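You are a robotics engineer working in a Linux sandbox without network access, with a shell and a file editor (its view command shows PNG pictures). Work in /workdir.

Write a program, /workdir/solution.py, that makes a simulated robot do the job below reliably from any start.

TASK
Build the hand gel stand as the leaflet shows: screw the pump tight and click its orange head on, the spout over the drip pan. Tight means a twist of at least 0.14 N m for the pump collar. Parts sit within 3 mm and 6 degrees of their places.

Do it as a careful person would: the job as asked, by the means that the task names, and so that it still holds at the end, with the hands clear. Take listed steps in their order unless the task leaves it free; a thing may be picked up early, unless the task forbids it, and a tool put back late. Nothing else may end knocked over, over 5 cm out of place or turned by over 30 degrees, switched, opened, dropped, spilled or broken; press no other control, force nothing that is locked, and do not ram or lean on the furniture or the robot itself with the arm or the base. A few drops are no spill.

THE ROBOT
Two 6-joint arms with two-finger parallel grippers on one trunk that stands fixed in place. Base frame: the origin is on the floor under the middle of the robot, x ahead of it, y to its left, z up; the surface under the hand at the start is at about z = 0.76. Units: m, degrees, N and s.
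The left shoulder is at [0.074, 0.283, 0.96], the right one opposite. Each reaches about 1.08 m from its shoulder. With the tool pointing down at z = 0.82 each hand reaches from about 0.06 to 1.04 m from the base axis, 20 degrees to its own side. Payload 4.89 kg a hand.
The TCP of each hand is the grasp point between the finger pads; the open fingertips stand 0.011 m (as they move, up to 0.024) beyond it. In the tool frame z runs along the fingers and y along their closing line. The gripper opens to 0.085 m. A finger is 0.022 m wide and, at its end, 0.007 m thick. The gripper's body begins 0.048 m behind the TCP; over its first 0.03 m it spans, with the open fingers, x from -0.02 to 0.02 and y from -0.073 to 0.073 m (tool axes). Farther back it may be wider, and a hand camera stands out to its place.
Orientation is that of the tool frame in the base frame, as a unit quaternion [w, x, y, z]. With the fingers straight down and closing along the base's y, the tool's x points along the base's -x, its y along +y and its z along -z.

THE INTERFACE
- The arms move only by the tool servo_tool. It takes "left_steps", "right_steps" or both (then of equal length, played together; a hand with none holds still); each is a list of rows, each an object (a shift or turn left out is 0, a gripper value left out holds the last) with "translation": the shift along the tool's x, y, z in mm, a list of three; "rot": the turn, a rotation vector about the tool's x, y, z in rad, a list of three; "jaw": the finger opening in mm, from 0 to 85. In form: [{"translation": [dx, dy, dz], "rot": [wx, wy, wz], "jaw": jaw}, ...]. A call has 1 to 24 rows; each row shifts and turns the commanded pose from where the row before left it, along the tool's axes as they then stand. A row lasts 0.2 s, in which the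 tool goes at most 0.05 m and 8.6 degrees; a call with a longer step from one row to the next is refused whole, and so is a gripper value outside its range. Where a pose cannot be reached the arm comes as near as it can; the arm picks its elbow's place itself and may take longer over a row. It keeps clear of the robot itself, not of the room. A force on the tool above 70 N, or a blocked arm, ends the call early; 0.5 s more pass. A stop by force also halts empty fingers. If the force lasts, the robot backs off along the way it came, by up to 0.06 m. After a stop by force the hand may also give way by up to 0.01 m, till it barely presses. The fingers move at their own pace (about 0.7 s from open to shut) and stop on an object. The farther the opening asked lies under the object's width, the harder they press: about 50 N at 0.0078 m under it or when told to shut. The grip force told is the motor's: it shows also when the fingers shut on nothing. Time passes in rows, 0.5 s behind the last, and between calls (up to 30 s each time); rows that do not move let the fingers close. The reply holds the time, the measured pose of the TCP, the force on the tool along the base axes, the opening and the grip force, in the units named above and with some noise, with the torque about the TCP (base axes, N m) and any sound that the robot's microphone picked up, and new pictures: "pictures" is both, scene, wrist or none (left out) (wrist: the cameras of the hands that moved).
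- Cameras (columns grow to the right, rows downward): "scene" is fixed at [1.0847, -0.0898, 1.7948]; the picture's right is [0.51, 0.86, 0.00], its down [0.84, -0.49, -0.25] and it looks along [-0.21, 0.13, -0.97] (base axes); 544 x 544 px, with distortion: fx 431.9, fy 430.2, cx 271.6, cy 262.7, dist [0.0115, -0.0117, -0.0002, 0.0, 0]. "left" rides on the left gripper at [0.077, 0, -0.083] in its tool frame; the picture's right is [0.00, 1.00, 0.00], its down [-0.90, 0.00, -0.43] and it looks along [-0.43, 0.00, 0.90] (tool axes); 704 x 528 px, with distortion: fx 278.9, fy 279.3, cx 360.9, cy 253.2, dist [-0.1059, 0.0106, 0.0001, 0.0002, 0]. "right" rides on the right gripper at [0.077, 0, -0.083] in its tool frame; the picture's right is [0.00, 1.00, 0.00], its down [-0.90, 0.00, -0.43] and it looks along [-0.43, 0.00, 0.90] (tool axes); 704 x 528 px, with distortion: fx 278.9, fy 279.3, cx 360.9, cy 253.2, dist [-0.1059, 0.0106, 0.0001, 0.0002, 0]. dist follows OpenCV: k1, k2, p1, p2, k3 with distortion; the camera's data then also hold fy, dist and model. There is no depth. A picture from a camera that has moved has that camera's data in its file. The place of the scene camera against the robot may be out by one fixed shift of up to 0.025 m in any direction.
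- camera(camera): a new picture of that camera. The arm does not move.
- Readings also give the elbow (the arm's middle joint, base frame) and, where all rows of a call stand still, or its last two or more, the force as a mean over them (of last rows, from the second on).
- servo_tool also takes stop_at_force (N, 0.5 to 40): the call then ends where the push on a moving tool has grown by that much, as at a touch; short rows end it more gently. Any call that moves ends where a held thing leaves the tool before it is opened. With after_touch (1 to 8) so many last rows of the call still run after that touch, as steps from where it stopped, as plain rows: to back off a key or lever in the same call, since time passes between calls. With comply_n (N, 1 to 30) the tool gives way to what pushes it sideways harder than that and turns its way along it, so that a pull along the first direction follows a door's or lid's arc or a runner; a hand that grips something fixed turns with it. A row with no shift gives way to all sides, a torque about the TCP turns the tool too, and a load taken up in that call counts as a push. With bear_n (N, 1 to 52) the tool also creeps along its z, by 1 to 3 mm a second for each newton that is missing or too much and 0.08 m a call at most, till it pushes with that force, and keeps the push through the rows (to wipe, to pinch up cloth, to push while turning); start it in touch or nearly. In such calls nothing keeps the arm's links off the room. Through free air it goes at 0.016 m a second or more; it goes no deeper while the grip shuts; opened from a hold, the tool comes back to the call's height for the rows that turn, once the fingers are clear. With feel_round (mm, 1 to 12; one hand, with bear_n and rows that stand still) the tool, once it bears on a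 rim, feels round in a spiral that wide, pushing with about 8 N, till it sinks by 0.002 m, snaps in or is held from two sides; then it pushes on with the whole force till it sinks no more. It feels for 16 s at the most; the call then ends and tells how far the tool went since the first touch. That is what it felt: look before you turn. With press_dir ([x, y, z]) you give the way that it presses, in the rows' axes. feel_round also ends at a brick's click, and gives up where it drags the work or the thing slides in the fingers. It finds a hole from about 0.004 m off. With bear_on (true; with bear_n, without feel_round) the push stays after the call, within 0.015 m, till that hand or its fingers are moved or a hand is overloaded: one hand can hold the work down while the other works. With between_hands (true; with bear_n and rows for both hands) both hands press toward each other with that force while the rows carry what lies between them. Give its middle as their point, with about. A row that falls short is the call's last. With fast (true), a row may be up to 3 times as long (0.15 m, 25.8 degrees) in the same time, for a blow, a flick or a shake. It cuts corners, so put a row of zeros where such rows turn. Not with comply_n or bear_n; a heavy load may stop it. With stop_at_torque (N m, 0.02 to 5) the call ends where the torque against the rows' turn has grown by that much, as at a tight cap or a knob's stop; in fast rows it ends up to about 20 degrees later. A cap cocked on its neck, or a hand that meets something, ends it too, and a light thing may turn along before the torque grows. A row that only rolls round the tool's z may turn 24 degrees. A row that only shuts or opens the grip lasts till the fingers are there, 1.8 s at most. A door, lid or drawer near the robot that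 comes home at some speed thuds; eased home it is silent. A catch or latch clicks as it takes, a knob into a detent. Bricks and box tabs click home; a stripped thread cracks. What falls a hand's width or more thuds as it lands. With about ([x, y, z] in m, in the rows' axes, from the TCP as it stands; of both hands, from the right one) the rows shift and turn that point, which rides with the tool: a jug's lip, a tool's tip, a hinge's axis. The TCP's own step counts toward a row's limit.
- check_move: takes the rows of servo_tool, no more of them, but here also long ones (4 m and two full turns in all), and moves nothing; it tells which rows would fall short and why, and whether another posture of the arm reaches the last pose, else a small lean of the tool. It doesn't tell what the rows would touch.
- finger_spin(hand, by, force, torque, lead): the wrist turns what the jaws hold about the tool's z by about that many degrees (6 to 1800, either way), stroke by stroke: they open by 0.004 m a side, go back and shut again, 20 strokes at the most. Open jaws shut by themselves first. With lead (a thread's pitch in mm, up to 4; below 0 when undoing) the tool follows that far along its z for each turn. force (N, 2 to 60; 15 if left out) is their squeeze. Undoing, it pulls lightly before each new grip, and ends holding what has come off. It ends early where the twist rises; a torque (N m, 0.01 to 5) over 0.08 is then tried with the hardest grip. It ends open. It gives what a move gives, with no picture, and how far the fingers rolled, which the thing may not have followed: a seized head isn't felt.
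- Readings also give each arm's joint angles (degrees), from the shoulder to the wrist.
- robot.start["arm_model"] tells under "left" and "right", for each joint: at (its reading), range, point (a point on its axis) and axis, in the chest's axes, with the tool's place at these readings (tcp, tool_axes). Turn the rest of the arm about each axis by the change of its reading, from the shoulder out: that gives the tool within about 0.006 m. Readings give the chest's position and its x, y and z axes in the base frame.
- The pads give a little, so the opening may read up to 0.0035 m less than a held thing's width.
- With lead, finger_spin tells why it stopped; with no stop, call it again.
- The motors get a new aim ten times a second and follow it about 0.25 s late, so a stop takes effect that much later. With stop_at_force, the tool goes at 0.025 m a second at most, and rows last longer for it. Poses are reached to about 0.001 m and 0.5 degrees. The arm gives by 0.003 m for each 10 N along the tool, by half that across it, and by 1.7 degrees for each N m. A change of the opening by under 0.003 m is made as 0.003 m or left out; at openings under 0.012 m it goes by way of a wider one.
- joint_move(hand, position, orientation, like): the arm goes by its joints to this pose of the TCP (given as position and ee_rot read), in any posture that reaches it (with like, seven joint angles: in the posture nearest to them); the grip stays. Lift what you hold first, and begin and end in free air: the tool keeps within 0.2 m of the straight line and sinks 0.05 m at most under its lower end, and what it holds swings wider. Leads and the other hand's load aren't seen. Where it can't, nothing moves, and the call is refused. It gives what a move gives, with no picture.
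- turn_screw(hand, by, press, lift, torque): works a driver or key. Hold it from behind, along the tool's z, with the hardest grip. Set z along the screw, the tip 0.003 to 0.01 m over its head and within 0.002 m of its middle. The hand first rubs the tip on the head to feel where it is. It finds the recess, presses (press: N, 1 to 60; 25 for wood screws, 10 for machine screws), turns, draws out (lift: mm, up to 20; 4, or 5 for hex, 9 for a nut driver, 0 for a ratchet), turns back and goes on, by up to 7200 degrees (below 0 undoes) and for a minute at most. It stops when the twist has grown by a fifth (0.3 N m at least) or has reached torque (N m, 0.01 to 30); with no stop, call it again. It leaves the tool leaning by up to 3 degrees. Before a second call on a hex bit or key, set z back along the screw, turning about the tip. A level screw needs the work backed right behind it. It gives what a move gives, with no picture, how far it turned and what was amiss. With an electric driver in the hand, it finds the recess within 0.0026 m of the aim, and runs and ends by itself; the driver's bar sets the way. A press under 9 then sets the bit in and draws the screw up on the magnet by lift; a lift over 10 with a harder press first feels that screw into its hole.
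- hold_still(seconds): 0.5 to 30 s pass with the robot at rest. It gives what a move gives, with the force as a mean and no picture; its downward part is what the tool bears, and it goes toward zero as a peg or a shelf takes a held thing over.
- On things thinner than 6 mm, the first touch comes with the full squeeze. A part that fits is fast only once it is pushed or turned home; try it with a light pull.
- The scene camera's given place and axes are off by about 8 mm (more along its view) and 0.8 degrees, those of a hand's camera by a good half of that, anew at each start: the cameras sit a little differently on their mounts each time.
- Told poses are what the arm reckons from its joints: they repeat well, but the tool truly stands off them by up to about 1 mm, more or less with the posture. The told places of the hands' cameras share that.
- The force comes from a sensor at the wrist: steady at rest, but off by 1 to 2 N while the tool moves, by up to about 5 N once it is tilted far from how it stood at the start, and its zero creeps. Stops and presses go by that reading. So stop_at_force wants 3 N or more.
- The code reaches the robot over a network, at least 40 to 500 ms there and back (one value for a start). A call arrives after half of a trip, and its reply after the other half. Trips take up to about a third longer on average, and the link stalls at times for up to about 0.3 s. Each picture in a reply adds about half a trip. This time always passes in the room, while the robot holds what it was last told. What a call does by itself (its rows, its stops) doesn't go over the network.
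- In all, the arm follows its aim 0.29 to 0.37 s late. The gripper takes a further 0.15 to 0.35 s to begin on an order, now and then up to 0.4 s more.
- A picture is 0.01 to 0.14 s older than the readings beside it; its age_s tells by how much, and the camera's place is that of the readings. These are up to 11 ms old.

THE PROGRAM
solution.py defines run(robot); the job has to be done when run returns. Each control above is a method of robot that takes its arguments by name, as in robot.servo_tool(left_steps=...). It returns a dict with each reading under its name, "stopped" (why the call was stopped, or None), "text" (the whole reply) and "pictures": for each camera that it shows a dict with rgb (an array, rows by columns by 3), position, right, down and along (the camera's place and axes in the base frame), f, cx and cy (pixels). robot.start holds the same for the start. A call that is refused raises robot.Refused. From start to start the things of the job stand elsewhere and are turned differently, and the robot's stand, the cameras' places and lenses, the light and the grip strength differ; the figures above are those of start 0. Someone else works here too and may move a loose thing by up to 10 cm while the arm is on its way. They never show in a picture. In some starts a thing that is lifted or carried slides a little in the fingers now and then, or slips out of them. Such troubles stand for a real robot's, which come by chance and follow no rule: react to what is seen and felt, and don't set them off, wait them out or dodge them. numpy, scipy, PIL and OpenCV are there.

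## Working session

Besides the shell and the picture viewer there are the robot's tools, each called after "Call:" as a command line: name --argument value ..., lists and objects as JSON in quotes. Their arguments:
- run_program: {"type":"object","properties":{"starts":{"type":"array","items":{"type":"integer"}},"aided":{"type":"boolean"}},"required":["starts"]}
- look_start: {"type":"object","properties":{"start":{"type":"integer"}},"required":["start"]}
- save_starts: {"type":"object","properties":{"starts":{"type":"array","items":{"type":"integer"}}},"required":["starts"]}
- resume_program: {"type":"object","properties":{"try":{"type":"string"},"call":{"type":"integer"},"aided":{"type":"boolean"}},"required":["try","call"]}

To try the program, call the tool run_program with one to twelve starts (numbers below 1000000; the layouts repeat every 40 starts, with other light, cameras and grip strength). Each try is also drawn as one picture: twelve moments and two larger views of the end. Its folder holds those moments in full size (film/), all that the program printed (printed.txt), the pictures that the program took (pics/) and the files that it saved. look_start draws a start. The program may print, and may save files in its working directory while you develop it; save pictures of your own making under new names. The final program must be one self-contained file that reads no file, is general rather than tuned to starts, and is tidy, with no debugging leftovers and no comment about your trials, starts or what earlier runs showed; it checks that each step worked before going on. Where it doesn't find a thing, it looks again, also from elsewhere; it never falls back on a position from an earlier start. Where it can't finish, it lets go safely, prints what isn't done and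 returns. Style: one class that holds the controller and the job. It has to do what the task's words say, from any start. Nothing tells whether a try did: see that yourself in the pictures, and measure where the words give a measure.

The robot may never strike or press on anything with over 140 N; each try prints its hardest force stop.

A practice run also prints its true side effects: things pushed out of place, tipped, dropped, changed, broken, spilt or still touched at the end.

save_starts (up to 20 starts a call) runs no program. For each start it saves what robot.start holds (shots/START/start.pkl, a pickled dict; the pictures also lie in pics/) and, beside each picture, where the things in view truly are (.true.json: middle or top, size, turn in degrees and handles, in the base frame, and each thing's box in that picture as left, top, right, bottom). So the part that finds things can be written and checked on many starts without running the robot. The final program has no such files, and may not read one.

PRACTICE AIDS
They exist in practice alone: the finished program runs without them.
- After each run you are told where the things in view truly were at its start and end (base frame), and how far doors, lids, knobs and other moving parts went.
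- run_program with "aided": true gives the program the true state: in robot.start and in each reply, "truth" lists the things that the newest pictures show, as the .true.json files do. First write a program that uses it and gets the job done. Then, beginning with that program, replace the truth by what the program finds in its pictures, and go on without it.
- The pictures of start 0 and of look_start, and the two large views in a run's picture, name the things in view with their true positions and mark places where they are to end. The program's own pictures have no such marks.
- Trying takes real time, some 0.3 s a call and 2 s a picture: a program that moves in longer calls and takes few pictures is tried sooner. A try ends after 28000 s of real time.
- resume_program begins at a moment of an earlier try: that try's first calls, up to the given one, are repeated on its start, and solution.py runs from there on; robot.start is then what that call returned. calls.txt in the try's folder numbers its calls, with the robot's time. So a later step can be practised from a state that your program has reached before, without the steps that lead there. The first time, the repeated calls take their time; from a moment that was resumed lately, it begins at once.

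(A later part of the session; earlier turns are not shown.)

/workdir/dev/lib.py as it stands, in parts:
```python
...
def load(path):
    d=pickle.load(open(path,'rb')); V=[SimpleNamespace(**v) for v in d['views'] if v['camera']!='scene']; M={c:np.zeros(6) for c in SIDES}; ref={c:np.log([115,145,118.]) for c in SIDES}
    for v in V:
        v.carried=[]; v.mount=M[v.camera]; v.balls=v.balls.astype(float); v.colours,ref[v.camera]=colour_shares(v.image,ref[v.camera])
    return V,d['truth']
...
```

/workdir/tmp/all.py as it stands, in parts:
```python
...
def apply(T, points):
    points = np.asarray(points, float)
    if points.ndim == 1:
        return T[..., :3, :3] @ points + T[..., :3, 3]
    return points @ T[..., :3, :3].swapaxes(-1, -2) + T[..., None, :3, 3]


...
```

```bash
cd /workdir; cat src/c_fit.py src/d_find.py
```

```text
# ---------------------------------------------------------------------------------------------------- pictures
def make_view(camera, picture, mount, balls):
    """A picture with its camera.  The mount, shared by all views of a camera, corrects the camera's told place."""
    u, _, v = np.linalg.svd(np.c_[picture['right'], picture['down'], picture['along']])
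    return SimpleNamespace(camera=camera, image=np.array(picture['rgb'], np.uint8), mount=mount, balls=balls,
                           told=pose(1000 * np.array(picture['position']), u @ v), lens=picture['dist'],
                           focus=np.array([picture['f'], picture['fy']]),
                           middle=np.array([picture['cx'], picture['cy']]), colours=None, carried=[])


def eye_of(view):
    return view.told @ twist(view.mount)


def project(view, points):
    """Pixels of points in the camera's frame."""
    flat = points[..., :2] / np.maximum(points[..., 2:], 1)
    square = np.minimum(flat[..., :1] ** 2 + flat[..., 1:] ** 2, 4)
    return flat * (1 + view.lens[0] * square + view.lens[1] * square ** 2) * view.focus + view.middle


def sample(image, pixels, blend=cv2.INTER_LINEAR):
    flat = np.asarray(pixels, np.float32).reshape(-1, 2)
    padded = np.zeros((len(flat) // 512 + 1, 512, 2), np.float32)
    padded.reshape(-1, 2)[:len(flat)] = flat
    values = cv2.remap(image, padded, None, blend, borderMode=cv2.BORDER_REPLICATE)
    return values.reshape(-1, image.shape[2])[:len(flat)].reshape(pixels.shape[:-1] + (-1,)).astype(np.float32)


def in_sight(view, points, obstacles=()):
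    """Which points the view shows: inside the picture, and hidden neither by the robot nor by the obstacles."""
    camera = eye_of(view)
    eye = camera[:3, 3]
    pixels = project(view, apply(inv(camera), points))
    seen = ((pixels > 6) & (pixels < np.array(view.image.shape[1::-1]) - 7)).all(1)
    seen &= (points - eye) @ camera[:3, 2] > 20
    if not seen.any():
        return seen
    way, length = unit(points[seen] - eye), norm(points[seen] - eye, axis=1)
    axis = unit(way.mean(0))
    spread = angle_between(way, axis).max()

    def in_cone(centres, radii):
        far = norm(centres - eye, axis=-1)
        wide = np.degrees(np.arcsin(np.minimum(radii / far, 1)))
        return (far - radii < length.max()) & ((angle_between(centres - eye, axis) < spread + wide) | (far < radii))

    balls = view.balls[in_cone(view.balls[:, :3], view.balls[:, 3] + 1)]
    balls = balls[(balls[:, :3] - eye) @ camera[:3, 2] > balls[:, 3]]
    along = np.minimum(way @ (balls[:, :3] - eye).T, length[:, None] + 2)
    miss = norm(balls[:, :3] - eye, axis=1) ** 2 - 2 * along * (way @ (balls[:, :3] - eye).T) + along ** 2
    free = (miss > (balls[:, 3] + 1) ** 2).all(1)
    for shape, T in [*obstacles, *view.carried]:
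        if in_cone(apply(T, shape.middle), shape.radius):
            free &= ~hidden(shape, apply(inv(T), eye), apply(inv(T), points[seen]))
    seen[seen] = free
    return seen


def outline(view, shape, T, obstacles, outer_only=False):
    """The edge points of a shape that a view shows, in the shape's frame, with their pixels' normals and weights.
    On request only those against the background, with their normals pointing out."""
    to_camera = inv(eye_of(view)) @ T
    eye = inv(to_camera)[:3, 3]
    points, ways = [shape.edge], [shape.edge_way]
    for k in np.flatnonzero(shape.round & shape.solid):
        x, y, _ = eye - shape.centre[k]
        radius, _, half = shape.half[k]
        if np.hypot(x, y) > 1.2 * radius:
            for a in np.arctan2(y, x) + np.array([-1, 1]) * np.arccos(radius / np.hypot(x, y)):
                heights = np.linspace(-half, half, int(half) + 2)[1:-1]
                points.append(shape.centre[k] + lattice(radius * np.cos(a), radius * np.sin(a), heights))
                ways.append(np.tile(Z, (len(heights), 1)))
    points, ways = np.concatenate(points), np.concatenate(ways)
    keep = ~hidden(shape, eye, points)
    keep[keep] = in_sight(view, apply(T, points[keep]), obstacles)
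    points, ways = points[keep], ways[keep]
    if outer_only:
        ray = unit(points - eye)
        beside = points + np.multiply.outer((0.7, 5, -0.7, -5), unit(np.cross(ways, ray)))
        free = ~hidden(shape, eye, (eye + 2 * (beside - eye)).reshape(-1, 3)).reshape(2, 2, -1).any(1)
        for k in np.flatnonzero(shape.paint & (shape.colour != shape.tint)):
            free &= (abs(points - shape.centre[k]) > shape.half[k] + 0.1).any(1)
        points, ways = np.r_[points[free[0]], points[free[1]]], np.r_[ways[free[0]], -ways[free[1]]]
    along = project(view, apply(to_camera, points + ways)) - project(view, apply(to_camera, points))
    return points, unit(along)[:, ::-1] * (1, -1), np.minimum(norm(along, axis=1), 1.5)


def nearest_edges(view, pixels, normals, span, colour=None):
    """For each pixel the way along its normal to the best edge within the span, and how plain that edge is.
    With a colour, only edges at which that colour ends count."""
    offsets = np.arange(-span - 2, span + 2.01, 0.5)
    line = pixels[:, None] + offsets[:, None] * normals[:, None]
    lines = line + np.multiply.outer((-1.5, 0, 1.5), normals[:, None, ::-1] * (1, -1))
    if colour is None:
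        profile = sample(view.image, lines, cv2.INTER_CUBIC).mean(0)
        slope = 2 * norm(gaussian_filter1d(profile, 1.2, axis=1, order=1), axis=2)
    else:
        profile = 30 / 255 * sample(view.colours, lines).mean(0)[..., [colour]]
        slope = 2 * np.maximum(-gaussian_filter1d(profile[..., 0], 1.5, axis=1, order=1), 0)
    before, at, after, offsets = slope[:, 3:-5], slope[:, 4:-4], slope[:, 5:-3], offsets[4:-4]
    score = np.where((at >= before) & (at > after), np.sqrt(at) * np.exp(-(offsets / span) ** 2), 0)
    best = np.arange(len(pixels)), score.argmax(1)
    fine = 0.25 * (before - after)[best] / np.minimum((before - 2 * at + after)[best], -1e-6)
    faint = 2.5 + profile.mean((1, 2)) / 25
    return offsets[best[1]] + np.clip(fine, -0.5, 0.5), np.minimum(at[best] / faint, 1) ** 2 * (score[best] > 0)


def guess(shape, T, doubt, frame=None):
    """A shape at a pose that may be off by the doubt: three shifts and three turns in the frame."""
    frame = pose(apply(T, shape.middle)) if frame is None else frame
    return SimpleNamespace(shape=shape, pose=T, frame=frame, doubt=np.array(doubt, float), match=0.0, seen=0.0)


def fit_edges(guesses, views, obstacles, spans=(5, 3, 2, 2), calibrate=False, by_colour=False):
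    """Moves the guesses, and on request the cameras' mounts, till their edges lie on those in the pictures.
    Each guess is told how much edge was in sight (seen) and what share of that was found (match)."""
    mounts = {view.camera: view.mount for view in views} if calibrate else {}
    doubts = [g.doubt for g in guesses] + [(0.3, 0.3, 0.3, 0.04, 0.04, 0.04)] * len(views)
    doubts += [(4, 4, 8, 0.5, 0.5, 0.5)] * len(mounts)
    spread = np.diag(np.ravel(doubts) ** 2)
    for j, view in enumerate(views, len(guesses)):  # blurred, bevelled edges leave a small thing's distance in doubt
        first = guesses[0].shape
        way = apply(inv(eye_of(view)) @ guesses[0].pose, first.middle) * 0.4 / np.median(first.high - first.low)
        spread[6 * j:6 * j + 3, 6 * j:6 * j + 3] += np.outer(way, way)
    prior = inv(spread)
    state = np.zeros((len(doubts), 6))
    state[len(guesses) + len(views):] = np.reshape(list(mounts.values()), (-1, 6))
    starts = [inv(g.frame) @ g.pose for g in guesses]
    for span in spans:
        found = []
        for (i, g), (j, view) in itertools.product(enumerate(guesses), enumerate(views, len(guesses))):
            others = obstacles + [(o.shape, o.pose) for o in guesses if o is not g]
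            points, normals, weights = outline(view, g.shape, g.pose, others, by_colour)
            if len(points):
                pixels = project(view, apply(inv(eye_of(view) @ twist(state[j])) @ g.pose, points))
                offsets, plain = nearest_edges(view, pixels, normals, span, g.shape.tint if by_colour else None)
                found.append((i, j, view, points, normals, pixels + offsets[:, None] * normals, weights, plain))
        for _ in range(3):
            matrix, pull, tally = prior.copy(), prior @ state.ravel(), np.zeros((len(guesses), 2))
            for i, j, view, points, normals, targets, weights, plain in found:
                g, camera = guesses[i], eye_of(view) @ twist(state[j])
                seen = apply(inv(camera) @ g.pose, points)
                misses = ((project(view, seen + np.r_[[0 * X], np.eye(3) / 10][:, None]) - targets) * normals).sum(-1)
                miss, slope = misses[0], 10 * (misses[1:] - misses[0]).T
                push = slope @ camera[:3, :3].T @ g.frame[:3, :3]
                lever = apply(inv(g.frame) @ g.pose, points)
                by_camera = -np.c_[slope, np.radians(np.cross(seen, slope))]
                blocks = {i: np.c_[push, np.radians(np.cross(lever, push))], j: by_camera}
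                if calibrate:
                    blocks[len(guesses) + len(views) + list(mounts).index(view.camera)] = by_camera
                jacobian = np.hstack(list(blocks.values()))
                index = np.concatenate([6 * k + np.arange(6) for k in blocks])
                trust = weights * plain / (1 + (miss / (0.3 * span)) ** 2) ** 2 * min(1.0, 300 / weights.sum())
                matrix[np.ix_(index, index)] += jacobian.T @ (jacobian * trust[:, None])
                pull[index] += jacobian.T @ (trust * miss)
                tally[i] += weights @ (plain * np.exp(-miss ** 2)), weights.sum()
            state -= np.linalg.solve(matrix, pull).reshape(-1, 6)
            for g, start, step, (match, seen) in zip(guesses, starts, state, tally):
                g.pose, g.match, g.seen = g.frame @ twist(step) @ start, match / max(seen, 1), seen
            for mount, step in zip(mounts.values(), state[len(guesses) + len(views):]):
                mount[:] = step


def soft(value, width):
    return 0.5 + 0.5 * np.tanh(value / width)


def colour_shares(image, reference):
    """How much (of 255) each pixel has of each of the colours, judged against the green of the board.
    Returns that green too; the reference stands in for it where the picture shows little of the board."""
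    light = np.log(cv2.GaussianBlur(image.astype(np.float32), (0, 0), 0.8) + 6)
    red, blue = light[..., 0] - light[..., 1], light[..., 2] - light[..., 1]
    board = (red < -0.08) & (blue < 0) & (red + blue < -0.22) & (light[..., 1] > 3.8)
    if board.mean() > 0.02:
        reference = np.median(light[board], axis=0)
    light = light - reference.astype(np.float32)
    red, blue, bright = light[..., 0] - light[..., 1], light[..., 2] - light[..., 1], light.mean(2)
    glow = light[..., 0] + red + blue  # an orange part is brighter and less yellow than the wood around it
    nearby = cv2.medianBlur(np.clip(128 + 50 * glow[::4, ::4], 128, 255).astype(np.uint8), 27)
    glow = glow - (cv2.resize(nearby.astype(np.float32), glow.shape[::-1]) - 128) / 50
    cool = soft(blue - 0.5 * red - 0.24, 0.07)
    navy = cool * soft(blue + 0.6 * red - 0.3, 0.06)
    orange = soft(red - 0.43, 0.06) * soft(glow - 0.22, 0.12)
    neutral = soft(red + blue - 0.16, 0.07) * soft(0.22 - abs(red - blue), 0.07)
    white, grey = neutral * soft(bright + 0.45, 0.2), neutral * soft(bright + 1, 0.2)
    green = soft(0.14 - np.hypot(red, blue), 0.04) * soft(bright + 1.1, 0.2)
    shares = np.dstack([navy, orange, white, green, np.minimum(white + cool - navy, 1), grey])
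    return (255 * shares + 0.5).astype(np.uint8), reference


def colour_room(views, low, high, step, obstacles):
    """For each colour and each cell of a box, how surely the views show that colour there."""
    counts = np.ceil((np.array(high) - low) / step / 4).astype(int)
    shares, fine = np.zeros((GREY + 1, *4 * counts), np.float32), step * lattice(*[np.arange(4) - 1.5] * 3)
    for x in range(counts[0]):
        slab = low + step * (4 * lattice(x, range(counts[1]), range(counts[2])) + 1.5)
        total, weight = np.zeros((len(slab), len(fine), GREY + 1)), np.full((len(slab), 1, 1), 0.3)
        for view in views:
            if (seen := in_sight(view, slab, obstacles)).any():
                near = np.minimum(350 / norm(slab[seen] - view.told[:3, 3], axis=1), 1.4)[:, None, None] ** 2
                pixels = project(view, apply(inv(eye_of(view)), slab[seen, None] + fine))
                total[seen] += near * sample(view.colours, pixels) / 255
                weight[seen] += near
        total = (total / weight).reshape(*counts[1:], 4, 4, 4, -1).transpose(5, 2, 0, 3, 1, 4)
        shares[:, 4 * x:4 * x + 4] = total.reshape(GREY + 1, 4, *4 * counts[1:]) ** 2
    return SimpleNamespace(low=np.array(low), step=step, shares=shares)


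def make_probes(colour, inner, outer):
    """Points where a colour should be and points where it should not, with weights that add up to 1 and -1."""
    groups = [np.random.default_rng(0).permutation(points)[:150] for points in (inner, outer)]
    weights = [np.full(len(points), sign / len(points)) for points, sign in zip(groups, (1, -1))]
    return SimpleNamespace(colour=colour, points=np.concatenate(groups), weights=np.concatenate(weights, dtype='f4'))


def probes_of(shape, up):
    """Probes in a shape's skin and beside it, as it is seen from above."""
    mine = (shape.skin_colour == shape.tint) | (shape.tint == LABEL)
    outer = shape.skin + 7 * shape.normal
    beside = ~np.any([hidden(shape, 1e5 * up, outer - 200 * up + aside) for aside in 3 * np.r_[np.eye(3), -np.eye(3)]], 0)
    return make_probes(shape.tint, (shape.skin - shape.normal)[mine], outer[beside])


def colour_fit(room, probes, poses):
    """How well the probes, at each of the poses, fit the colours in the room."""
    cells = np.moveaxis((apply(poses, probes.points) - room.low) / room.step, -1, 0)
    return map_coordinates(room.shares[probes.colour], cells, order=1, mode='nearest') @ probes.weights


def search_colours(room, probes, turns, spots, count):
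    """The poses, of the turns at the spots, in which the probes best fit the colours in the room; best first."""
    points = apply(turns, probes.points)
    reach = norm(points, axis=2).max()
    cells, offsets = (np.round(some / room.step).astype(int) for some in (spots - room.low, points))
    before = np.maximum(-cells.min(0) - offsets.min((0, 1)), 0)
    after = np.maximum(cells.max(0) + offsets.max((0, 1)) + 1 - room.shares.shape[1:], 0)
    padded = np.pad(room.shares[probes.colour], np.c_[before, after], 'edge')
    strides = np.array(padded.strides) // padded.itemsize
    first = (cells + before) @ strides
    scores = np.array([padded.ravel()[first[:, None] + offset] @ probes.weights for offset in offsets @ strides])
    found = []
    for _ in range(count):
        k, at = np.unravel_index(scores.argmax(), scores.shape)
        found.append(pose(spots[at]) @ turns[k])
        alike = norm(points - points[k], axis=2).mean(1) < reach / 4
        scores[np.ix_(alike, norm(spots - spots[at], axis=1) < reach / 3)] = -1
    return found


def ground(things, points):
    """The height of the table, or of the board, foot or scale on it, under the points."""
    height = np.full(points.shape[:-1], TABLE)
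    for name, frame in (('board', 'board'), ('foot', 'foot'), ('beside', 'board')):
        centre, half = SHAPES[name].centre[0], SHAPES[name].half[0]
        over = (abs(apply(inv(things[frame]), points) - centre)[..., :2] < half[:2]).all(-1)
        height = np.where(over, np.maximum(height, things[frame][2, 3] + centre[2] + half[2]), height)
    return height


def resting(shape, up, yaws):
    """Turns of a shape that lies on the origin's level with this direction up, its middle over the origin."""
    T = align(up, Z)
    T = pose(-apply(T, shape.middle) * (1, 1, 0) - apply(T, shape.edge)[:, 2].min() * Z) @ T
    return turn(Z, np.asarray(yaws, float)) @ T


def nestle(room, probes, shape, T, things):
    """Shifts, turns and tilts a shape on the ground till it lies low and fits the colours best."""
    random = np.random.default_rng(0)
    rim = random.permutation(shape.edge)[:120]
    for size in (1, 1, 0.8, 0.6, 0.5, 0.4, 0.3):
        steps = random.normal(0, size, (70, 6)) * (3, 3, 0, 8, 8, 8) * (random.random((70, 6)) < 0.6)
        middle = pose(apply(T, shape.middle))
        tries = middle @ twist(np.r_[np.zeros((1, 6)), steps]) @ inv(middle) @ T
        points = apply(tries, rim)
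        tries[:, 2, 3] += (ground(things, points) - points[..., 2]).max(1)
        scores = colour_fit(room, probes, tries)
        best = np.argmax(scores - 0.5 * apply(tries, shape.middle)[:, 2] / shape.radius)
        T = tries[best]
    return SimpleNamespace(pose=T, probes=probes, colour=scores[best])


def same_place(name, A, B, within):
    """Whether two poses of a part are nearly the same, its symmetries aside."""
    corners = lattice(*np.c_[SHAPES[name].low, SHAPES[name].high])
    return norm(apply(A @ PARTS[name].same, corners) - apply(B, corners), axis=2).mean(1).min() < within


def clearest(views, shape, T, obstacles, count):
    """The views that show most of a thing."""
    points = apply(T, shape.balls[:, :3])
    worth = [in_sight(view, points, obstacles).sum() / norm(view.told[:3, 3] - points[0]) for view in views]
    return [views[k] for k in np.argsort(worth)[::-1][:count]]


def fit_part(shape, T, views, obstacles, rough):
    """Fits a part to the pictures: a rough pose first by the outline of its colour."""
    if rough:
        found = guess(shape, T, (5, 5, 4, 10, 10, 10))
        fit_edges([found], views, obstacles, (10, 6, 4), by_colour=True)
        T = found.pose
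    found = guess(shape, T, (3, 3, 3, 5, 5, 5))
    fit_edges([found], views, obstacles, (3, 2, 2))
    return found


def evidence(found):
    """How much edge a fit explains beyond chance.  Undersides are plain and fit easily, so they count less."""
    return found.seen * (found.match - 0.45) * (0.5 if found.pose[2, 2] < -0.5 else 1)


def polish(shape, T, views, obstacles):
    """Fits a part from several starts near a pose, also turned over, and keeps the fit that explains most edges."""
    random, middle = np.random.default_rng(0), pose(shape.middle)
    level = align(np.where(abs(T[2, :3]) == abs(T[2, :3]).max(), T[2, :3], 0), T[2, :3])
    flips = middle @ np.r_[twist(np.c_[np.zeros((4, 3)), 180 * np.eye(4, 3, -1)]), [level]] @ inv(middle)
    fits = [fit_part(shape, T @ flip, views, obstacles, rough) for flip in flips for rough in (False, True)]
    for size in (1, 0.7, 0.5):
        best = max(fits, key=evidence)
        nudges = middle @ twist(random.normal(0, size, (2, 6)) * (2, 2, 2, 4, 4, 4)) @ inv(middle)
        fits += [fit_part(shape, best.pose @ nudge, views, obstacles, False) for nudge in nudges]
    return max(fits, key=evidence)


def find_part(name, room, views, things):
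    """The best fit of a part in the room, or None."""
    shape, rough = SHAPES[name], []
    obstacles = [(SHAPES[other], T) for other, T in things.items()]
    shares = cv2.dilate(room.shares[shape.tint].max(2), np.ones((5, 5)))
    spots = np.argwhere(shares[::2, ::2] > 0.3) * 2 * room.step + room.low[:2]
    spots = np.c_[spots, ground(things, np.pad(spots, ((0, 0), (0, 1))))]
    spots = spots[clearance(np.c_[spots + 8 * Z, 0 * spots[:, 0]], obstacles + [(SHAPES['beside'], things['board'])]) > 2]
    spots = np.r_[spots, spots[spots[:, 2] == TABLE] + BOARD * Z]  # a part may jut out over the board's edge
    if not len(spots):
        return None
    for up in PARTS[name].rests:
        probes = probes_of(shape, up)
        rough += [nestle(room, probes, shape, T, things)
                  for T in search_colours(room, probes, resting(shape, up, range(0, 360, 12)), spots, 6)]
    fits, tried = [], []
    for start in sorted(rough, key=lambda start: -start.colour):
        near = [T for T in tried if norm(apply(T, shape.middle) - apply(start.pose, shape.middle)) < shape.radius]
        if len(tried) < 9 and len(near) < 3 and not any(same_place(name, start.pose, T, 6) for T in near):
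            tried.append(start.pose)
            found = fit_part(shape, start.pose, clearest(views, shape, start.pose, obstacles, 5), obstacles, True)
            fits.append((found.match + 0.5 * colour_fit(room, start.probes, found.pose), found.pose))
    T = max(fits, key=lambda pair: pair[0])[1]
    return polish(shape, T, clearest(views, shape, T, obstacles, 5), obstacles)


def find_parts(names, views, things, points, least):
    """The poses of those of the parts that show, with at least this match, on the stretch of table under the points."""
    things = dict(things)
    room = colour_room(views, np.r_[points.min(0)[:2], TABLE + 1], np.r_[points.max(0)[:2], TABLE + 135], 3,
                       [(SHAPES[name], T) for name, T in things.items() if name not in PARTS])

    def blank(shape, T):
        middle, reach = (apply(T, shape.middle) - room.low) / room.step, (shape.radius + 10) / room.step
        spans = [np.flatnonzero(abs(np.arange(count) - at) < reach) for count, at in zip(room.shares.shape[1:], middle)]
        cells = np.stack(np.meshgrid(*spans), -1).reshape(-1, 3)
        x, y, z = cells[distance(shape, apply(inv(T), room.low + room.step * cells)) <= 7].T
        room.shares[:, x, y, z] = 0

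    for name in PARTS.keys() & things.keys():
        blank(SHAPES[name], things[name])
    for wanted in np.unique(np.maximum((0.72, 0.62, 0), least))[::-1]:
        for name in [name for name in names if name not in things]:
            best = find_part(name, room, views, things)
            if best and best.match > wanted and best.seen > 100:
                things[name] = best.pose
                blank(best.shape, best.pose)
    return {name: things[name] for name in names if name in things}


def find_board(views):
    """The poses of the board and the foot on it, with how well they match the pictures; measures the cameras too."""
    room = colour_room(views, (250, -700, TABLE + BOARD), (1300, 700, TABLE + BOARD + 1), 5, [])
    green = cv2.morphologyEx((room.shares[GREEN, :, :, 0] > 0.25).astype(np.uint8), cv2.MORPH_OPEN, np.ones((4, 4)))
    patches = cv2.findContours(green, cv2.RETR_EXTERNAL, cv2.CHAIN_APPROX_SIMPLE)[0]
    if not patches:
        return None
    largest = max(cv2.contourArea(patch) for patch in patches)
    (y, x), (wide, high), angle = cv2.minAreaRect(np.concatenate([p for p in patches if cv2.contourArea(p) > largest / 8]))
    tries = []
    for flip in (0, 180):
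        T = pose((room.low[0] + 5 * x, room.low[1] + 5 * y, TABLE)) @ turn(Z, flip - angle + 90 * (high > wide))
        guesses = [guess(SHAPES['board'], T, (10, 10, 0.2, 0.05, 0.05, 2)),
                   guess(SHAPES['foot'], T @ pose((-50, 0, BOARD)), (8, 8, 0.2, 0.05, 0.05, 3))]
        for view in views:
            view.mount[:] = 0
        fit_edges(guesses, views, [], (12, 8, 5, 3, 2, 2), calibrate=True)
        tries.append((guesses, [view.mount.copy() for view in views]))
    guesses, mounts = max(tries, key=lambda tried: sum(g.match for g in tried[0]))
    for view, mount in zip(views, mounts):
        view.mount[:] = mount
    return guesses


def find_leaflet(views, board):
    """The leaflet leans back behind the board; its lower half shows best against the table."""
    spots = apply(board, lattice(np.arange(-360, -150, 6), np.arange(-280, 281, 6), 0))
    room = colour_room(views, spots.min(0) - (150, 270, 0), spots.max(0) + (150, 270, 150), 6, [])
    heights = np.arange(8, 150, 12)
    rim = np.r_[lattice(0, (-222, -235, 222, 235), heights), lattice((12, 24), np.arange(-200, 201, 16), -6)]
    sheet = np.r_[lattice(0, (-198, -185, 185, 198), heights), lattice(0, np.arange(-180, 181, 20), (10, 25, 90))]
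    turns = pose(rotation=board[:3, :3]) @ turn(Z, np.arange(-15, 16, 3.0)) @ turn(Y, -27)
    T = search_colours(room, make_probes(WHITE, sheet, rim), turns, spots, 1)[0]
    found = guess(SHAPES['leaflet'], T, (8, 8, 0.5, 0.2, 0.2, 2), pose(T[:3, 3]))
    fit_edges([found], views, [], (8, 6, 4, 3))
    return found
```

```bash
cd /workdir; cat dev/build.sh dev/lab.py tmp/sum.sh tmp/u1.py tmp/u2.py tmp/u3.py tmp/plan_all.sh tmp/t3.py
```

```text
#!/bin/bash
# build.sh [lab]: solution.py from src, with the logging harness appended on request
cd /workdir; if [ "$1" = lab ]; then shift; cat src/[a-z]_*.py dev/draw.py dev/lab.py "$@" > solution.py; else cat src/[a-z]_*.py > solution.py; fi

import pickle,time,os,sys,traceback
np.set_printoptions(precision=1,suppress=True,linewidth=220)
class Counter:
    def __init__(s,r): s.r=r; s.n=0; s.start=r.start; s.Refused=r.Refused; s.truth={}; s.fresh=set()
    def __getattr__(s,k):
        def f(**kw):
            out=getattr(s.r,k)(**kw); s.n+=1
            if k=='camera': s.fresh=set()
            for t in out.get('truth') or []:
                s.truth[t['name']]=t
                if k=='camera': s.fresh.add(t['name'])
            return out
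        return f
FITS=[]; _fit=fit_edges
def fit_edges(guesses,views,obstacles,*a,**k):
    before=[g.pose for g in guesses]; _fit(guesses,views,obstacles,*a,**k); FITS.append((guesses,views,obstacles,before)); del FITS[:-40]
WHO={id(v):k for k,v in SHAPES.items()}
def pack(v):
    d=dict(vars(v)); d['image']=v.image.astype('u1'); d['colours']=None; d['balls']=v.balls.astype('f4'); d['carried']=[(WHO[id(a)],b) for a,b in v.carried]; d['mount']=v.mount.copy(); return d
Base=GelStand
class GelStand(Base):
    def __init__(s,robot):
        robot=Counter(robot); s.resumed=False
        if os.path.exists('/workdir/dev/resume.txt') and robot.start['clock']>0:
            d=pickle.load(open(open('/workdir/dev/resume.txt').read().strip(),'rb'))
            robot.n=d.pop('n'); s.__dict__.update(d); s.robot=robot; s.grasps={n:make_grasps(n) for n in PARTS}; s.resumed=True
        else: super().__init__(robot)
        s.ims=[]; s.nv=0; os.makedirs('views',exist_ok=True)
    def say(s,*a): print('[%d %.0f]'%(s.robot.n,s.state['clock']),*a,flush=True,file=open('log.txt','a'))
    def mark(s,tag):
        d={k:v for k,v in s.__dict__.items() if k not in('robot','grasps','ims','resumed')}; d['n']=s.robot.n
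        pickle.dump(d,open(f'state_{s.robot.n}.pkl','wb')); s.say('MARK',tag)
    def err(s,name,T):
        t=s.robot.truth.get(NAMES[name])
        return '' if not t else ('err' if NAMES[name] in s.robot.fresh else 'olderr')+str(apply(T,SHAPES[name].middle)-1000*np.array(t['centre']))
    def show(s,view,g,label,obst=()):
        s.ims.append(overlay(view,[(g.shape,g.pose)],obst,label='%d %s %.2f'%(s.robot.n,label,g.match),size=240))
    def look(s,side):
        v=Base.look(s,side); d=pack(v); ok,d['image']=cv2.imencode('.jpg',d['image'],[1,97])
        d.update(things=dict(s.things),tool=s.tool(side),held=s.held and dict(vars(s.held)),truth={k:s.robot.truth[k] for k in s.robot.fresh},gap=s.gap(side))
        pickle.dump(d,open(f'views/{s.robot.n}.pkl','wb')); return v
    def command(s,control,**k):
        r=Base.command(s,control,**k)
        if r.get('heard'): s.say('HEARD',r['heard'])
        if control=='servo_tool':
            sd='left' if 'left_steps' in k else 'right'
            print(s.robot.n,'%.1f'%r['clock'],sd[0],len(k[sd+'_steps']),sys._getframe(2).f_code.co_name,sys._getframe(3).f_code.co_name,s.tool(sd)[:3,3],'gap %.1f/%.0f'%(s.gap(sd),r[sd+'_finger_force']),'F',s.force(sd),'M %.2f %.2f %.2f'%tuple(r[sd+'_ft_torque']),r['stopped'] or '',r.get('heard') or '',file=open('moves.txt','a'))
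        if r['stopped'] and 'force on the tool change' not in r['stopped'] and 'torque grew' not in r['stopped']: s.say('STOPPED',r['stopped'])
        return r
    def survey(s):
        if s.resumed: return
        Base.survey(s); s.say('survey',{k:v.round(1).tolist() for k,v in s.mounts.items()},s.err('foot',s.things['foot'])); s.mark('surveyed')
    def in_the_way_later(s):
        n=[] if s.built else Base.in_the_way_later(s); s.say('early',n); return n
    def insist(s,step,name,*a):
        return True if name in s.built else Base.insist(s,step,name,*a)
    def install(s,name):
        s.mark(name)
        try: return Base.install(s,name)
        except RuntimeError as e: s.say('TROUBLE',e,[f.name for f in traceback.extract_tb(e.__traceback__)][1:]); raise
    def lose(s,name,T):
        s.say('LOSE',name,T[:3,3],s.err(name,T)); Base.lose(s,name,T)
    def search(s,views=()):
        lost=list(s.lost); Base.search(s,views)
        for n in lost: s.say('FOUND',n,s.things[n][:3,3],s.err(n,s.things[n]))
    def review(s,views,*w):
        FITS.clear(); se=s.search; s.search=lambda v:None
        try: Base.review(s,views,*w)
        finally: del s.search
        low=['%s %.2f/%d'%(WHO[id(f[0][0].shape)],f[0][0].match,f[0][0].seen) for f in FITS if f[0][0].seen>100 and f[0][0].match<.62]
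        if low: s.say('  review low',low)
        s.search(views)
    def locate(s,side,name):
        T0=s.things[name]; views=Base.locate(s,side,name); g=guess(SHAPES[name],s.things[name],[.01]*6); _fit([g],views,s.scenery(name),(2,))
        s.say('  locate',name,side,'%.2f/%d'%(g.match,g.seen),s.things[name][:3,3],'moved %.1f'%norm(apply(T0,g.shape.middle)-apply(g.pose,g.shape.middle)),'tilt %.1f'%angle_between(g.pose[:3,2],Z),s.err(name,g.pose)); s.show(views[0],g,'locate '+name,s.scenery(name)); return views
    def plan(s,name,aside=False):
        t=time.process_time(); l=Base.plan(s,name,aside); s.leg=l; s.plantime=time.process_time()-t; return l
    def reach(s,side,tool):
        if FITS and len(FITS)>1 and len(FITS[-2][1])==1 and s.leg.name==WHO[id(FITS[-2][0][0].shape)]:
            l=s.leg; a,b=FITS[-2][0][0],FITS[-1][0][0]
            s.say('  leg',l.name,l.side,'final' if l.final else 'STAGE %s up %s'%(l.goal[:3,3],l.goal[2,:3]),'w',l.width,'cost %.0f'%l.cost,'tilt %.0f>%.0f'%(angle_between(tool[:3,2],-Z),angle_between((l.goal@inv(l.pose))[:3,2],-Z)),'last %.2f/%d all %.2f'%(a.match,a.seen,b.match),untwist(inv(l.start)@b.pose))
            s.show(FITS[-2][1][0],b,'pre '+l.name); FITS.clear()
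        Base.reach(s,side,tool)
    def check_hold(s,view):
        h=s.held; G0=h.pose; tool=s.tool(h.side); FITS.clear()
        try: Base.check_hold(s,view)
        finally:
            gs=[f[0][0] for f in FITS]
            s.say('  hold',h.name,'gap %.1f/%.0f'%(s.gap(h.side),s.state[h.side+'_finger_force']),*['| %.2f/%d %s'%(g.match,g.seen,untwist(inv(tool)@g.pose@inv(G0))) for g in gs],s.err(h.name,tool@h.pose))
            g=max(gs,key=lambda g:g.match); v=SimpleNamespace(**{**vars(view),'carried':[]}); s.show(v,g,'hold '+h.name)
    def measure(s,names,views):
        before=dict(s.things)
        try: fits=Base.measure(s,names,views)
        finally:
            gs=FITS[-1][0]; s.say('  measure',len(views),*['| %s %.2f/%d %s %s'%(WHO[id(g.shape)],g.match,g.seen,untwist(inv(s.seat(WHO[id(g.shape)]) if k else before['foot'])@g.pose) if k else untwist(inv(before['foot'])@g.pose)[[0,1,5]],s.err(WHO[id(g.shape)],g.pose)) for k,g in enumerate(gs)])
            if len(views)!=2 or not s.held: s.show(views[-1],gs[-1],'meas '+WHO[id(gs[-1].shape)],s.scenery(WHO[id(gs[-1].shape)]))
        return fits
    def lower(s,gates,aside,floor):
        Base.lower(s,gates,aside,floor); h=s.held
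        s.say('  lower',h.name,'aside',aside[:2],'h %.1f'%s.height(),'off',((s.tool(h.side)@h.pose)-gates[-1][0])[:2,3],'F',s.force(h.side),'stop' if s.state['stopped'] else 'free')
    def press(s,side,limit):
        r=Base.press(s,side,limit); s.say('  press limit %.0f sunk %.1f'%(limit,r)); return r
    def tighten(s,side,path,zero):
        n=s.robot.n; r=Base.tighten(s,side,path,zero); s.say('  tighten',r,'steps',s.robot.n-n,'M %.2f zero %.2f'%(s.state[side+'_ft_torque'][2],zero),'F',s.force(side),'grip',s.state[side+'_finger_force']); return r
    def check(s,side,name):
        r=Base.check(s,side,name); s.say('CHECK',name,r,np.array(s.offset(name))); return r
    def run(s):
        try: Base.run(s)
        finally:
            for k in range(0,len(s.ims),48): sheet(s.ims[k:k+48],8,f'dbg{k//48}.png')
            import resource; s.say('END cpu %.0f rss %d'%(time.process_time(),resource.getrusage(resource.RUSAGE_SELF).ru_maxrss//1024),s.built)
# one line of unusual events for each try of a batch
for d in $(ls -d runs/$1_start* | sort -V); do echo "== $d"; grep -h "TROUBLE\|LOSE\|STOPPED\|thud\|CHECK.*False\|STAGE\|review low\|early \['" $d/log.txt | sed 's/; the commanded.*//; s/ up \[.*//; s/  */ /g' | cut -c1-${2:-110} | awk '{k=$0; sub(/^\[[0-9 ]*\]/,"",k); if(k!=p)print; p=k}' | head -${3:-12}; echo "  pecks:" $(grep -h " lower " $d/log.txt | awk '{print $4}' | uniq -c | awk '$1>1{printf "%s x%s ",$2,$1}'); done
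exec(open('/workdir/dev/lib.py').read())
import os
def job(run,n=None):
    ns=sorted(int(f[6:-4]) for f in os.listdir(run) if f.startswith('state_')); n=ns[-1] if n is None else max(k for k in ns if k<=n)
    d=pickle.load(open(f'{run}/state_{n}.pkl','rb')); J=GelStand.__new__(GelStand); J.__dict__.update(d); J.grasps=GR; return J
def view(run,n):
    d=pickle.load(open(f'{run}/views/{n}.pkl','rb')); v=SimpleNamespace(**d); v.image=cv2.imdecode(v.image,1); v.balls=v.balls.astype(float); v.carried=[(SHAPES[a],b) for a,b in v.carried]
    v.colours,_=colour_shares(v.image,np.log([115,145,118.])); return v
GR={n:make_grasps(n) for n in PARTS}
import pickle,glob,os,sys,numpy as np
for run in sorted(glob.glob('/workdir/runs/%s_start*'%sys.argv[1]),key=lambda r:int(r.split('start')[1])):
    last={}; out=[]
    for n in sorted(int(f[:-4]) for f in os.listdir(run+'/views')):
        tr=pickle.load(open(f'{run}/views/{n}.pkl','rb'))['truth']
        for k in ('gel stand leaflet','green parts board','gel stand foot'):
            if k in tr:
                c=np.array(tr[k]['centre'])*1000
                if k in last and np.abs(c-last[k][1]).max()>1.5: out.append('%s %d..%d %s'%(k.split()[-1],last[k][0],n,(c-last[k][1]).round().astype(int).tolist())); last[k]=(n,c)
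                else: last[k]=(n,last[k][1] if k in last else c)
    print(run.split('/')[-1],'last leaflet view',last.get('gel stand leaflet',[0])[0],'; '.join(out))
exec(open('/workdir/tmp/u1.py').read())
def local(q,L,side='right'):
    s=SIDES[side]; sw,li=np.radians(q[:2]); out=np.array([np.cos(sw),np.sin(s*sw),0]); ac=s*np.cross(Z,out); al=out*np.sin(li)+Z*np.cos(li); up=np.cross(al,np.cross(Z,out))
    knee=np.array([60,-420*s,960])+425*al; P=apply(L,lattice(0,np.arange(-210,211,2),297))-knee
    return np.c_[P@al,P@ac,P@up]
def rep(tag,q,L):
    P=local(q,L); rad=np.hypot(P[:,0],P[:,2]); d=np.hypot(np.maximum(rad-60,0),np.maximum(abs(P[:,1]-142)-70,0))+np.minimum(np.maximum(rad-60,abs(P[:,1]-142)-70),0); k=d.argmin()
    t=np.hypot(P[:,1]-138,P[:,2])+1e3*(P[:,0]>0)
    print(tag,np.round(q[:3],1),'cyl dist %.1f at along %.0f across %.0f radial %.0f'%(d[k],P[k,0],P[k,1],rad[k]),'| tube axis dist %.0f along %.0f'%(t.min(),P[t.argmin(),0]))
L14=pickle.load(open('lay/start14/found.pkl','rb'))['leaflet']; L17=pickle.load(open('lay/start17/found.pkl','rb'))['leaflet']
v=view('runs/035_start14',118); tool=v.tool@pose(50*Z); rep('blocked goal',joints('right',tool),L14); rep('5 before',joints('right',v.tool@pose(45*Z)),L14); rep('standoff',joints('right',v.tool),L14)
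corner=apply(L14,(0,-210,297)); r=corner[:2]-(60,-420); sw=np.degrees(np.arctan2(r[1],r[0])-np.arcsin(138/norm(r)))+np.degrees(-45/norm(r)); lift=50
while clearance(forward('right',np.array([sw,lift,22,lift-3,90,0]))[1],[(SHAPES['leaflet'],L14)],100,-1e3).min()>22: lift+=.1
rep('touched',np.array([sw,lift,22]),L14)
for q in ([5.8,68.8,22],[8.8,70.5,21],[12.7,70,21],[17.5,69.4,21],[23.6,69.9,21]): rep('free17',np.array(q),L17)
run='runs/035_start18'; L=job(run,58).things['leaflet']
for n in sorted(int(f[:-4]) for f in os.listdir(run+'/views')):
    if 58<=n<=110:
        v=view(run,n); tr=v.truth.get('gel stand leaflet')
        if v.camera=='right': rep('18 n%d %s'%(n,tr and tr['centre']),joints('right',v.tool),L)
        if n in(66,85): rep('   goal',joints('right',v.tool@pose(50*Z)),L)
export OMP_NUM_THREADS=1 OPENBLAS_NUM_THREADS=1
A="$@"; [ -z "$A" ] && A=$(seq 0 39)
P1=""; P2=""; i=0; for k in $A; do if [ $((i%2)) = 0 ]; then P1="$P1 lay/start$k"; else P2="$P2 lay/start$k"; fi; i=$((i+1)); done
(python tmp/t3.py $P1 > tmp/o1.txt 2>&1 &  python tmp/t3.py $P2 > tmp/o2.txt 2>&1; wait); cat tmp/o1.txt tmp/o2.txt | sort -n
exec(open('/workdir/dev/lib.py').read())
import sys
class R: pass
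r=R(); r.start=pickle.load(open('shots/0/start.pkl','rb'))
J=GelStand(r); J.unseen=None
def setup(path):
    J.things=pickle.load(open(path+'/found.pkl','rb')); J.state=dict(r.start); J.tight=False
    for side,s in SIDES.items():
        J.state[side+'_position']=[.4,-.56*s,1.2]
if __name__=='__main__':
  for path in sys.argv[1:]:
    setup(path); line=path.split('start')[1]+':'; t0=time.time()
    for name in J.in_the_way_later():
        try: leg=J.plan(name,True); J.things[name]=leg.goal; line+=' (%s%s%d)'%(name[:2],leg.side[0].upper(),leg.cost)
        except RuntimeError: line+=' (%sfail)'%name[:2]
    for name in PARTS:
        line+=' '+name[:2]
        try:
            for k in range(4):
                leg=J.plan(name); J.things[name]=leg.goal
                line+='%s%s%d'%('>' if k else '',leg.side[0].upper(),leg.cost)
                if leg.final: break
        except RuntimeError as e: line+='FAIL'
        J.things[name]=J.seat(name)
        try:
            if name=='pump': line+=' sc'+J.from_above(apply(J.seat('pump'),24.7*Z),43.8,np.linspace(-35,35,6),'pump')[0][0].upper(); J.tight=True; J.things[name]=J.seat(name)
            if name=='head': line+=' pr'+J.from_above(apply(J.seat('head'),42*Z),0,[0.],'head')[0][0].upper()
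        except RuntimeError: line+=' TOPFAIL'
    print(line,'%.0fs'%(time.time()-t0),flush=True)
  import resource; print('rss',resource.getrusage(resource.RUSAGE_SELF).ru_maxrss//1024)
```

View /workdir/tmp/m.png

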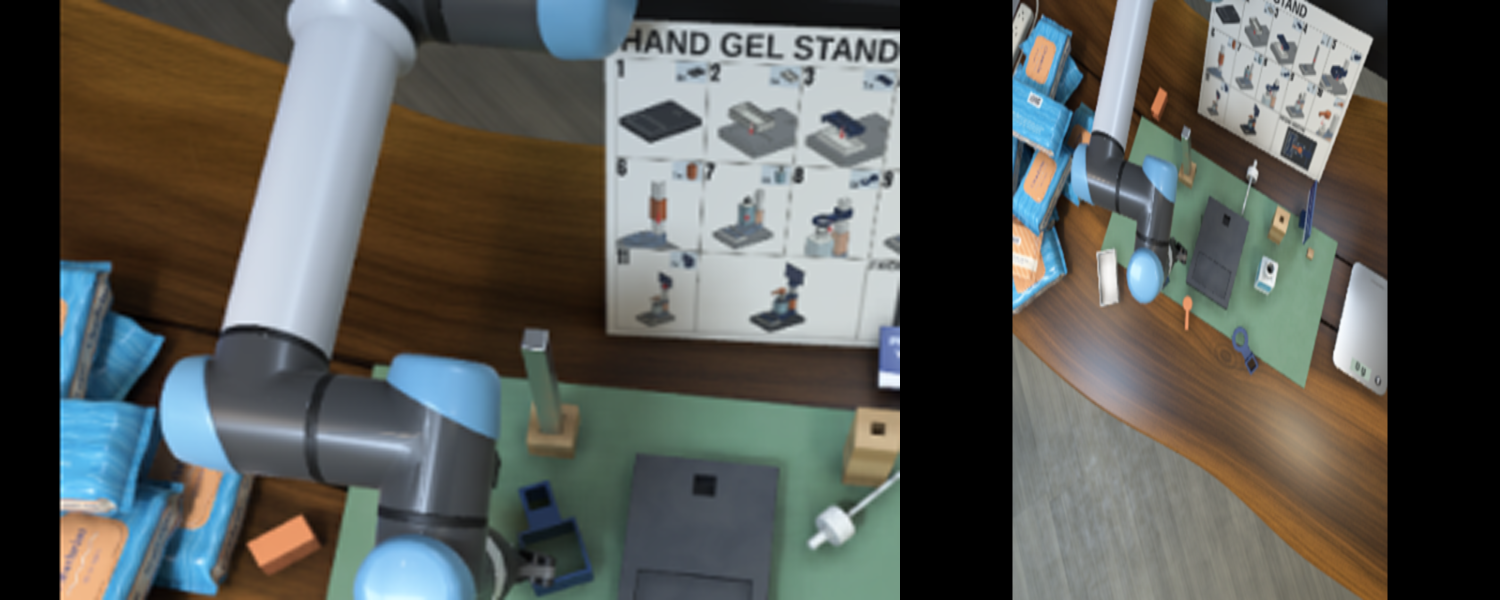

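```bash
cd /workdir; cat dev/x4.py; cat dev/lib.py; python - <<'E'
exec(open('/workdir/dev/lib.py').read())
import json,glob
for k in range(40):
    th=pickle.load(open(f'lay/start{k}/found.pkl','rb')); L=th['leaflet']
    t=None
    for f in glob.glob(f'shots/{k}/pics/*.true.json'):
        d=json.load(open(f)); d=d if isinstance(d,list) else d.get('things',d)
        for e in d:
            if 'leaflet' in e['name']: t=e
    if k==14: print(t)
    cs=apply(L,[(0,-210,297),(0,210,297)]); cs=cs[np.argsort(cs[:,1])]
    if th['foot'][0,0]>0: print(k,'err',None if t is None else (apply(L,(0,0,148.5))-1000*np.array(t['centre'])).round(0),'R',cs[0].round(0),round(norm(cs[0]-(60,-420,960))),'L',cs[1].round(0),round(norm(cs[1]-(60,420,960))))
E
```

```text
def arm_test(robot):
    J=GelStand(robot); k=int(os.getcwd().split('start')[1]); J.things=pickle.load(open(f'/workdir/lay/start{k}/found.pkl','rb')); J.unseen=None
    for side in SIDES: J.line(side,pose(60*Z)@J.aim[side])
    side='right'; J.use(side); J.set_jaw(side,10); L=J.things['leaflet']; sheet_=[(SHAPES['leaflet'],L)]
    print('leaflet',L[:3,3],L[:3,1],untwist(inv(true_leaflet(J.robot.truth[NAMES['leaflet']]))@L) if NAMES['leaflet'] in J.robot.truth else None)
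    corner=apply(L,(0,-210,297)); print('corner',corner)
    r=corner[:2]-(60,-420); base=np.degrees(np.arctan2(r[1],r[0])-np.arcsin(138/norm(r)))
    for across in (-45,-25,0,30,70,120,200):
        sw=base+np.degrees(across/norm(r))
        def Q(lift): return np.array([sw,lift,22,lift+22-25,90,0])
        def gap(lift): return clearance(forward(side,Q(lift))[1],sheet_,100,-1e3)
        lift=50
        while gap(lift).min()>22 and lift<100: lift+=.1
        try: J.travel(side,forward(side,Q(lift))[0])
        except RuntimeError as e: print(across,e); continue
        l0=lift
        for i in range(45):
            lift+=.15
            tool,B=forward(side,Q(lift))
            if clearance(carry(tool,hand_balls(10)),J.scenery(),100).min()<15: print('hand near'); break
            st=J.follow(side,[tool],rest=1); q=J.angles(side); lag=lift-q[1]
            if st or lag>.45: break
        g=gap(lift); kk=g.argmin(); B=forward(side,Q(lift))[1]
        print('across',across,'swing %.1f lift %.2f'%(sw,lift),'read',q,'ball',kk,'clear %.1f'%g[kk],apply(inv(L),B[kk,:3]),'elbow',np.array(J.state['right_elbow'])*1000,st,flush=True)
        J.aim[side]=J.tool(side); J.line(side,forward(side,Q(l0-3))[0])
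def bottle_test(robot):
    J=GelStand(robot); v=pickle.load(open('/workdir/runs/035_start18/views/268.pkl','rb')); J.things=v['things']; J.state=dict(robot.start); side='right'
    J.held=SimpleNamespace(**v['held']); J.aim={s:J.tool(s) for s in SIDES}; h=J.held
    twin=inv(J.seat('bottle'))@h.goal; place=J.seat_on('bottle','cradle')@twin
    def tr():
        J.look(side); return [(k[-6:],t['yaw'],t['tilt'],t['centre']) for k,t in J.robot.truth.items() if k in('empty refill bottle','bottle cradle')]
    for x,y,yaw in ((0,0,0),(-1,0,2),(-1,0,-2),(0,0,0)):
        at=lambda z: pose((x,y,z))@place@turn(Z,yaw)@inv(h.pose)
        J.line(side,at(34),step=3); J.settle(side); F0=J.force(side); print('TRY',x,y,yaw)
        for z in np.arange(30,14,-1.5):
            J.line(side,at(z),step=1); F=J.force(side)-F0; print('  z %.1f h %.1f'%(z,J.height()),'F',F,'M',np.array(J.state['right_ft_torque'])*100,flush=True)
            if F[2]>13: break
        print(tr())
def run(robot):
    (bottle_test if robot.start['clock']>0 else arm_test)(robot)
import glob,pickle,sys,time,json
sys.path[:0]=['/workdir/dev','/workdir/tmp']
_S=''.join(open(_f).read() for _f in sorted(glob.glob('/workdir/src/[a-z]_*.py'))+['/workdir/dev/draw.py']); open('/workdir/tmp/all.py','w').write(_S)
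exec(compile(_S,'/workdir/tmp/all.py','exec'))
np.set_printoptions(precision=2,suppress=True,linewidth=160)
def load(path):
    d=pickle.load(open(path,'rb')); V=[SimpleNamespace(**v) for v in d['views'] if v['camera']!='scene']; M={c:np.zeros(6) for c in SIDES}; ref={c:np.log([115,145,118.]) for c in SIDES}
    for v in V:
        v.carried=[]; v.mount=M[v.camera]; v.balls=v.balls.astype(float); v.colours,ref[v.camera]=colour_shares(v.image,ref[v.camera])
    return V,d['truth']
def paint(c): return np.clip(c[...,:4]@np.array([[255,60,0],[0,120,255],[255,255,255],[0,70,0]]),0,255).astype('u1')
0 err [26.  0. -1.] R [ 421.  -87. 1023.] 495 L [ 415.  333. 1024.] 371
1 err [28. -3. -1.] R [ 472. -135. 1022.] 505 L [ 443.  284. 1025.] 411
2 err [27. -1. -1.] R [ 415.  -71. 1023.] 502 L [ 438.  349. 1024.] 390
8 err [23.  1.  0.] R [ 405. -189. 1023.] 420 L [ 387.  231. 1027.] 384
10 err [26.  2. -1.] R [ 362. -185. 1022.] 387 L [ 354.  235. 1025.] 354
11 err [25.  0. -3.] R [ 424. -200. 1021.] 430 L [ 424.  220. 1022.] 420
12 err [27.  1. -1.] R [ 413. -128. 1025.] 462 L [ 397.  292. 1024.] 366
{'name': 'gel stand leaflet', 'centre': [0.467, -0.039, 0.893], 'size': [0.42, 0.193, 0.265], 'yaw': 93.0, 'tilt': 0, 'foot_top_z': [0.76, 1.025], 'box': [-25, 9, 405, 210]}
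14 err [25.  1. -2.] R [ 431. -251. 1022.] 412 L [ 411.  169. 1021.] 436
17 err [27.  2. -1.] R [ 363. -210. 1024.] 375 L [ 350.  210. 1023.] 364
18 err [26.  2. -1.] R [ 419. -108. 1023.] 479 L [ 391.  311. 1024.] 354
19 err [25.  1. -2.] R [ 419. -204. 1021.] 424 L [ 417.  216. 1022.] 416
20 err [26. -1. -1.] R [ 360. -228. 1024.] 362 L [ 352.  192. 1023.] 376
21 err [28. -0. -1.] R [ 362. -361. 1026.] 315 L [ 391.   58. 1023.] 495
24 err [26.  2. -1.] R [ 364. -347. 1025.] 319 L [ 372.   73. 1024.] 471
25 err [26.  1. -1.] R [ 426. -358. 1025.] 377 L [ 439.   62. 1023.] 525
26 err [31. -1. -1.] R [ 485. -101. 1025.] 535 L [ 484.  319. 1025.] 441
28 err [29.  2. -1.] R [ 441. -171. 1026.] 460 L [ 420.  248. 1023.] 404
29 err [27.  2. -1.] R [ 378. -298. 1024.] 347 L [ 378.  122. 1023.] 440
30 err [25.  1. -1.] R [ 375. -199. 1023.] 391 L [ 376.  221. 1023.] 378
31 err [24.  1. -2.] R [ 411. -313. 1023.] 372 L [ 418.  106. 1022.] 480
32 err [26. -2. -1.] R [ 367. -262. 1023.] 351 L [ 401.  157. 1023.] 435
37 err [25.  2. -1.] R [ 375. -310. 1024.] 339 L [ 362.  110. 1024.] 438
38 err [26. -1. -2.] R [ 414. -222. 1022.] 410 L [ 406.  198. 1021.] 416
39 err [25.  3. -2.] R [ 412. -184. 1023.] 428 L [ 389.  235. 1022.] 382
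```

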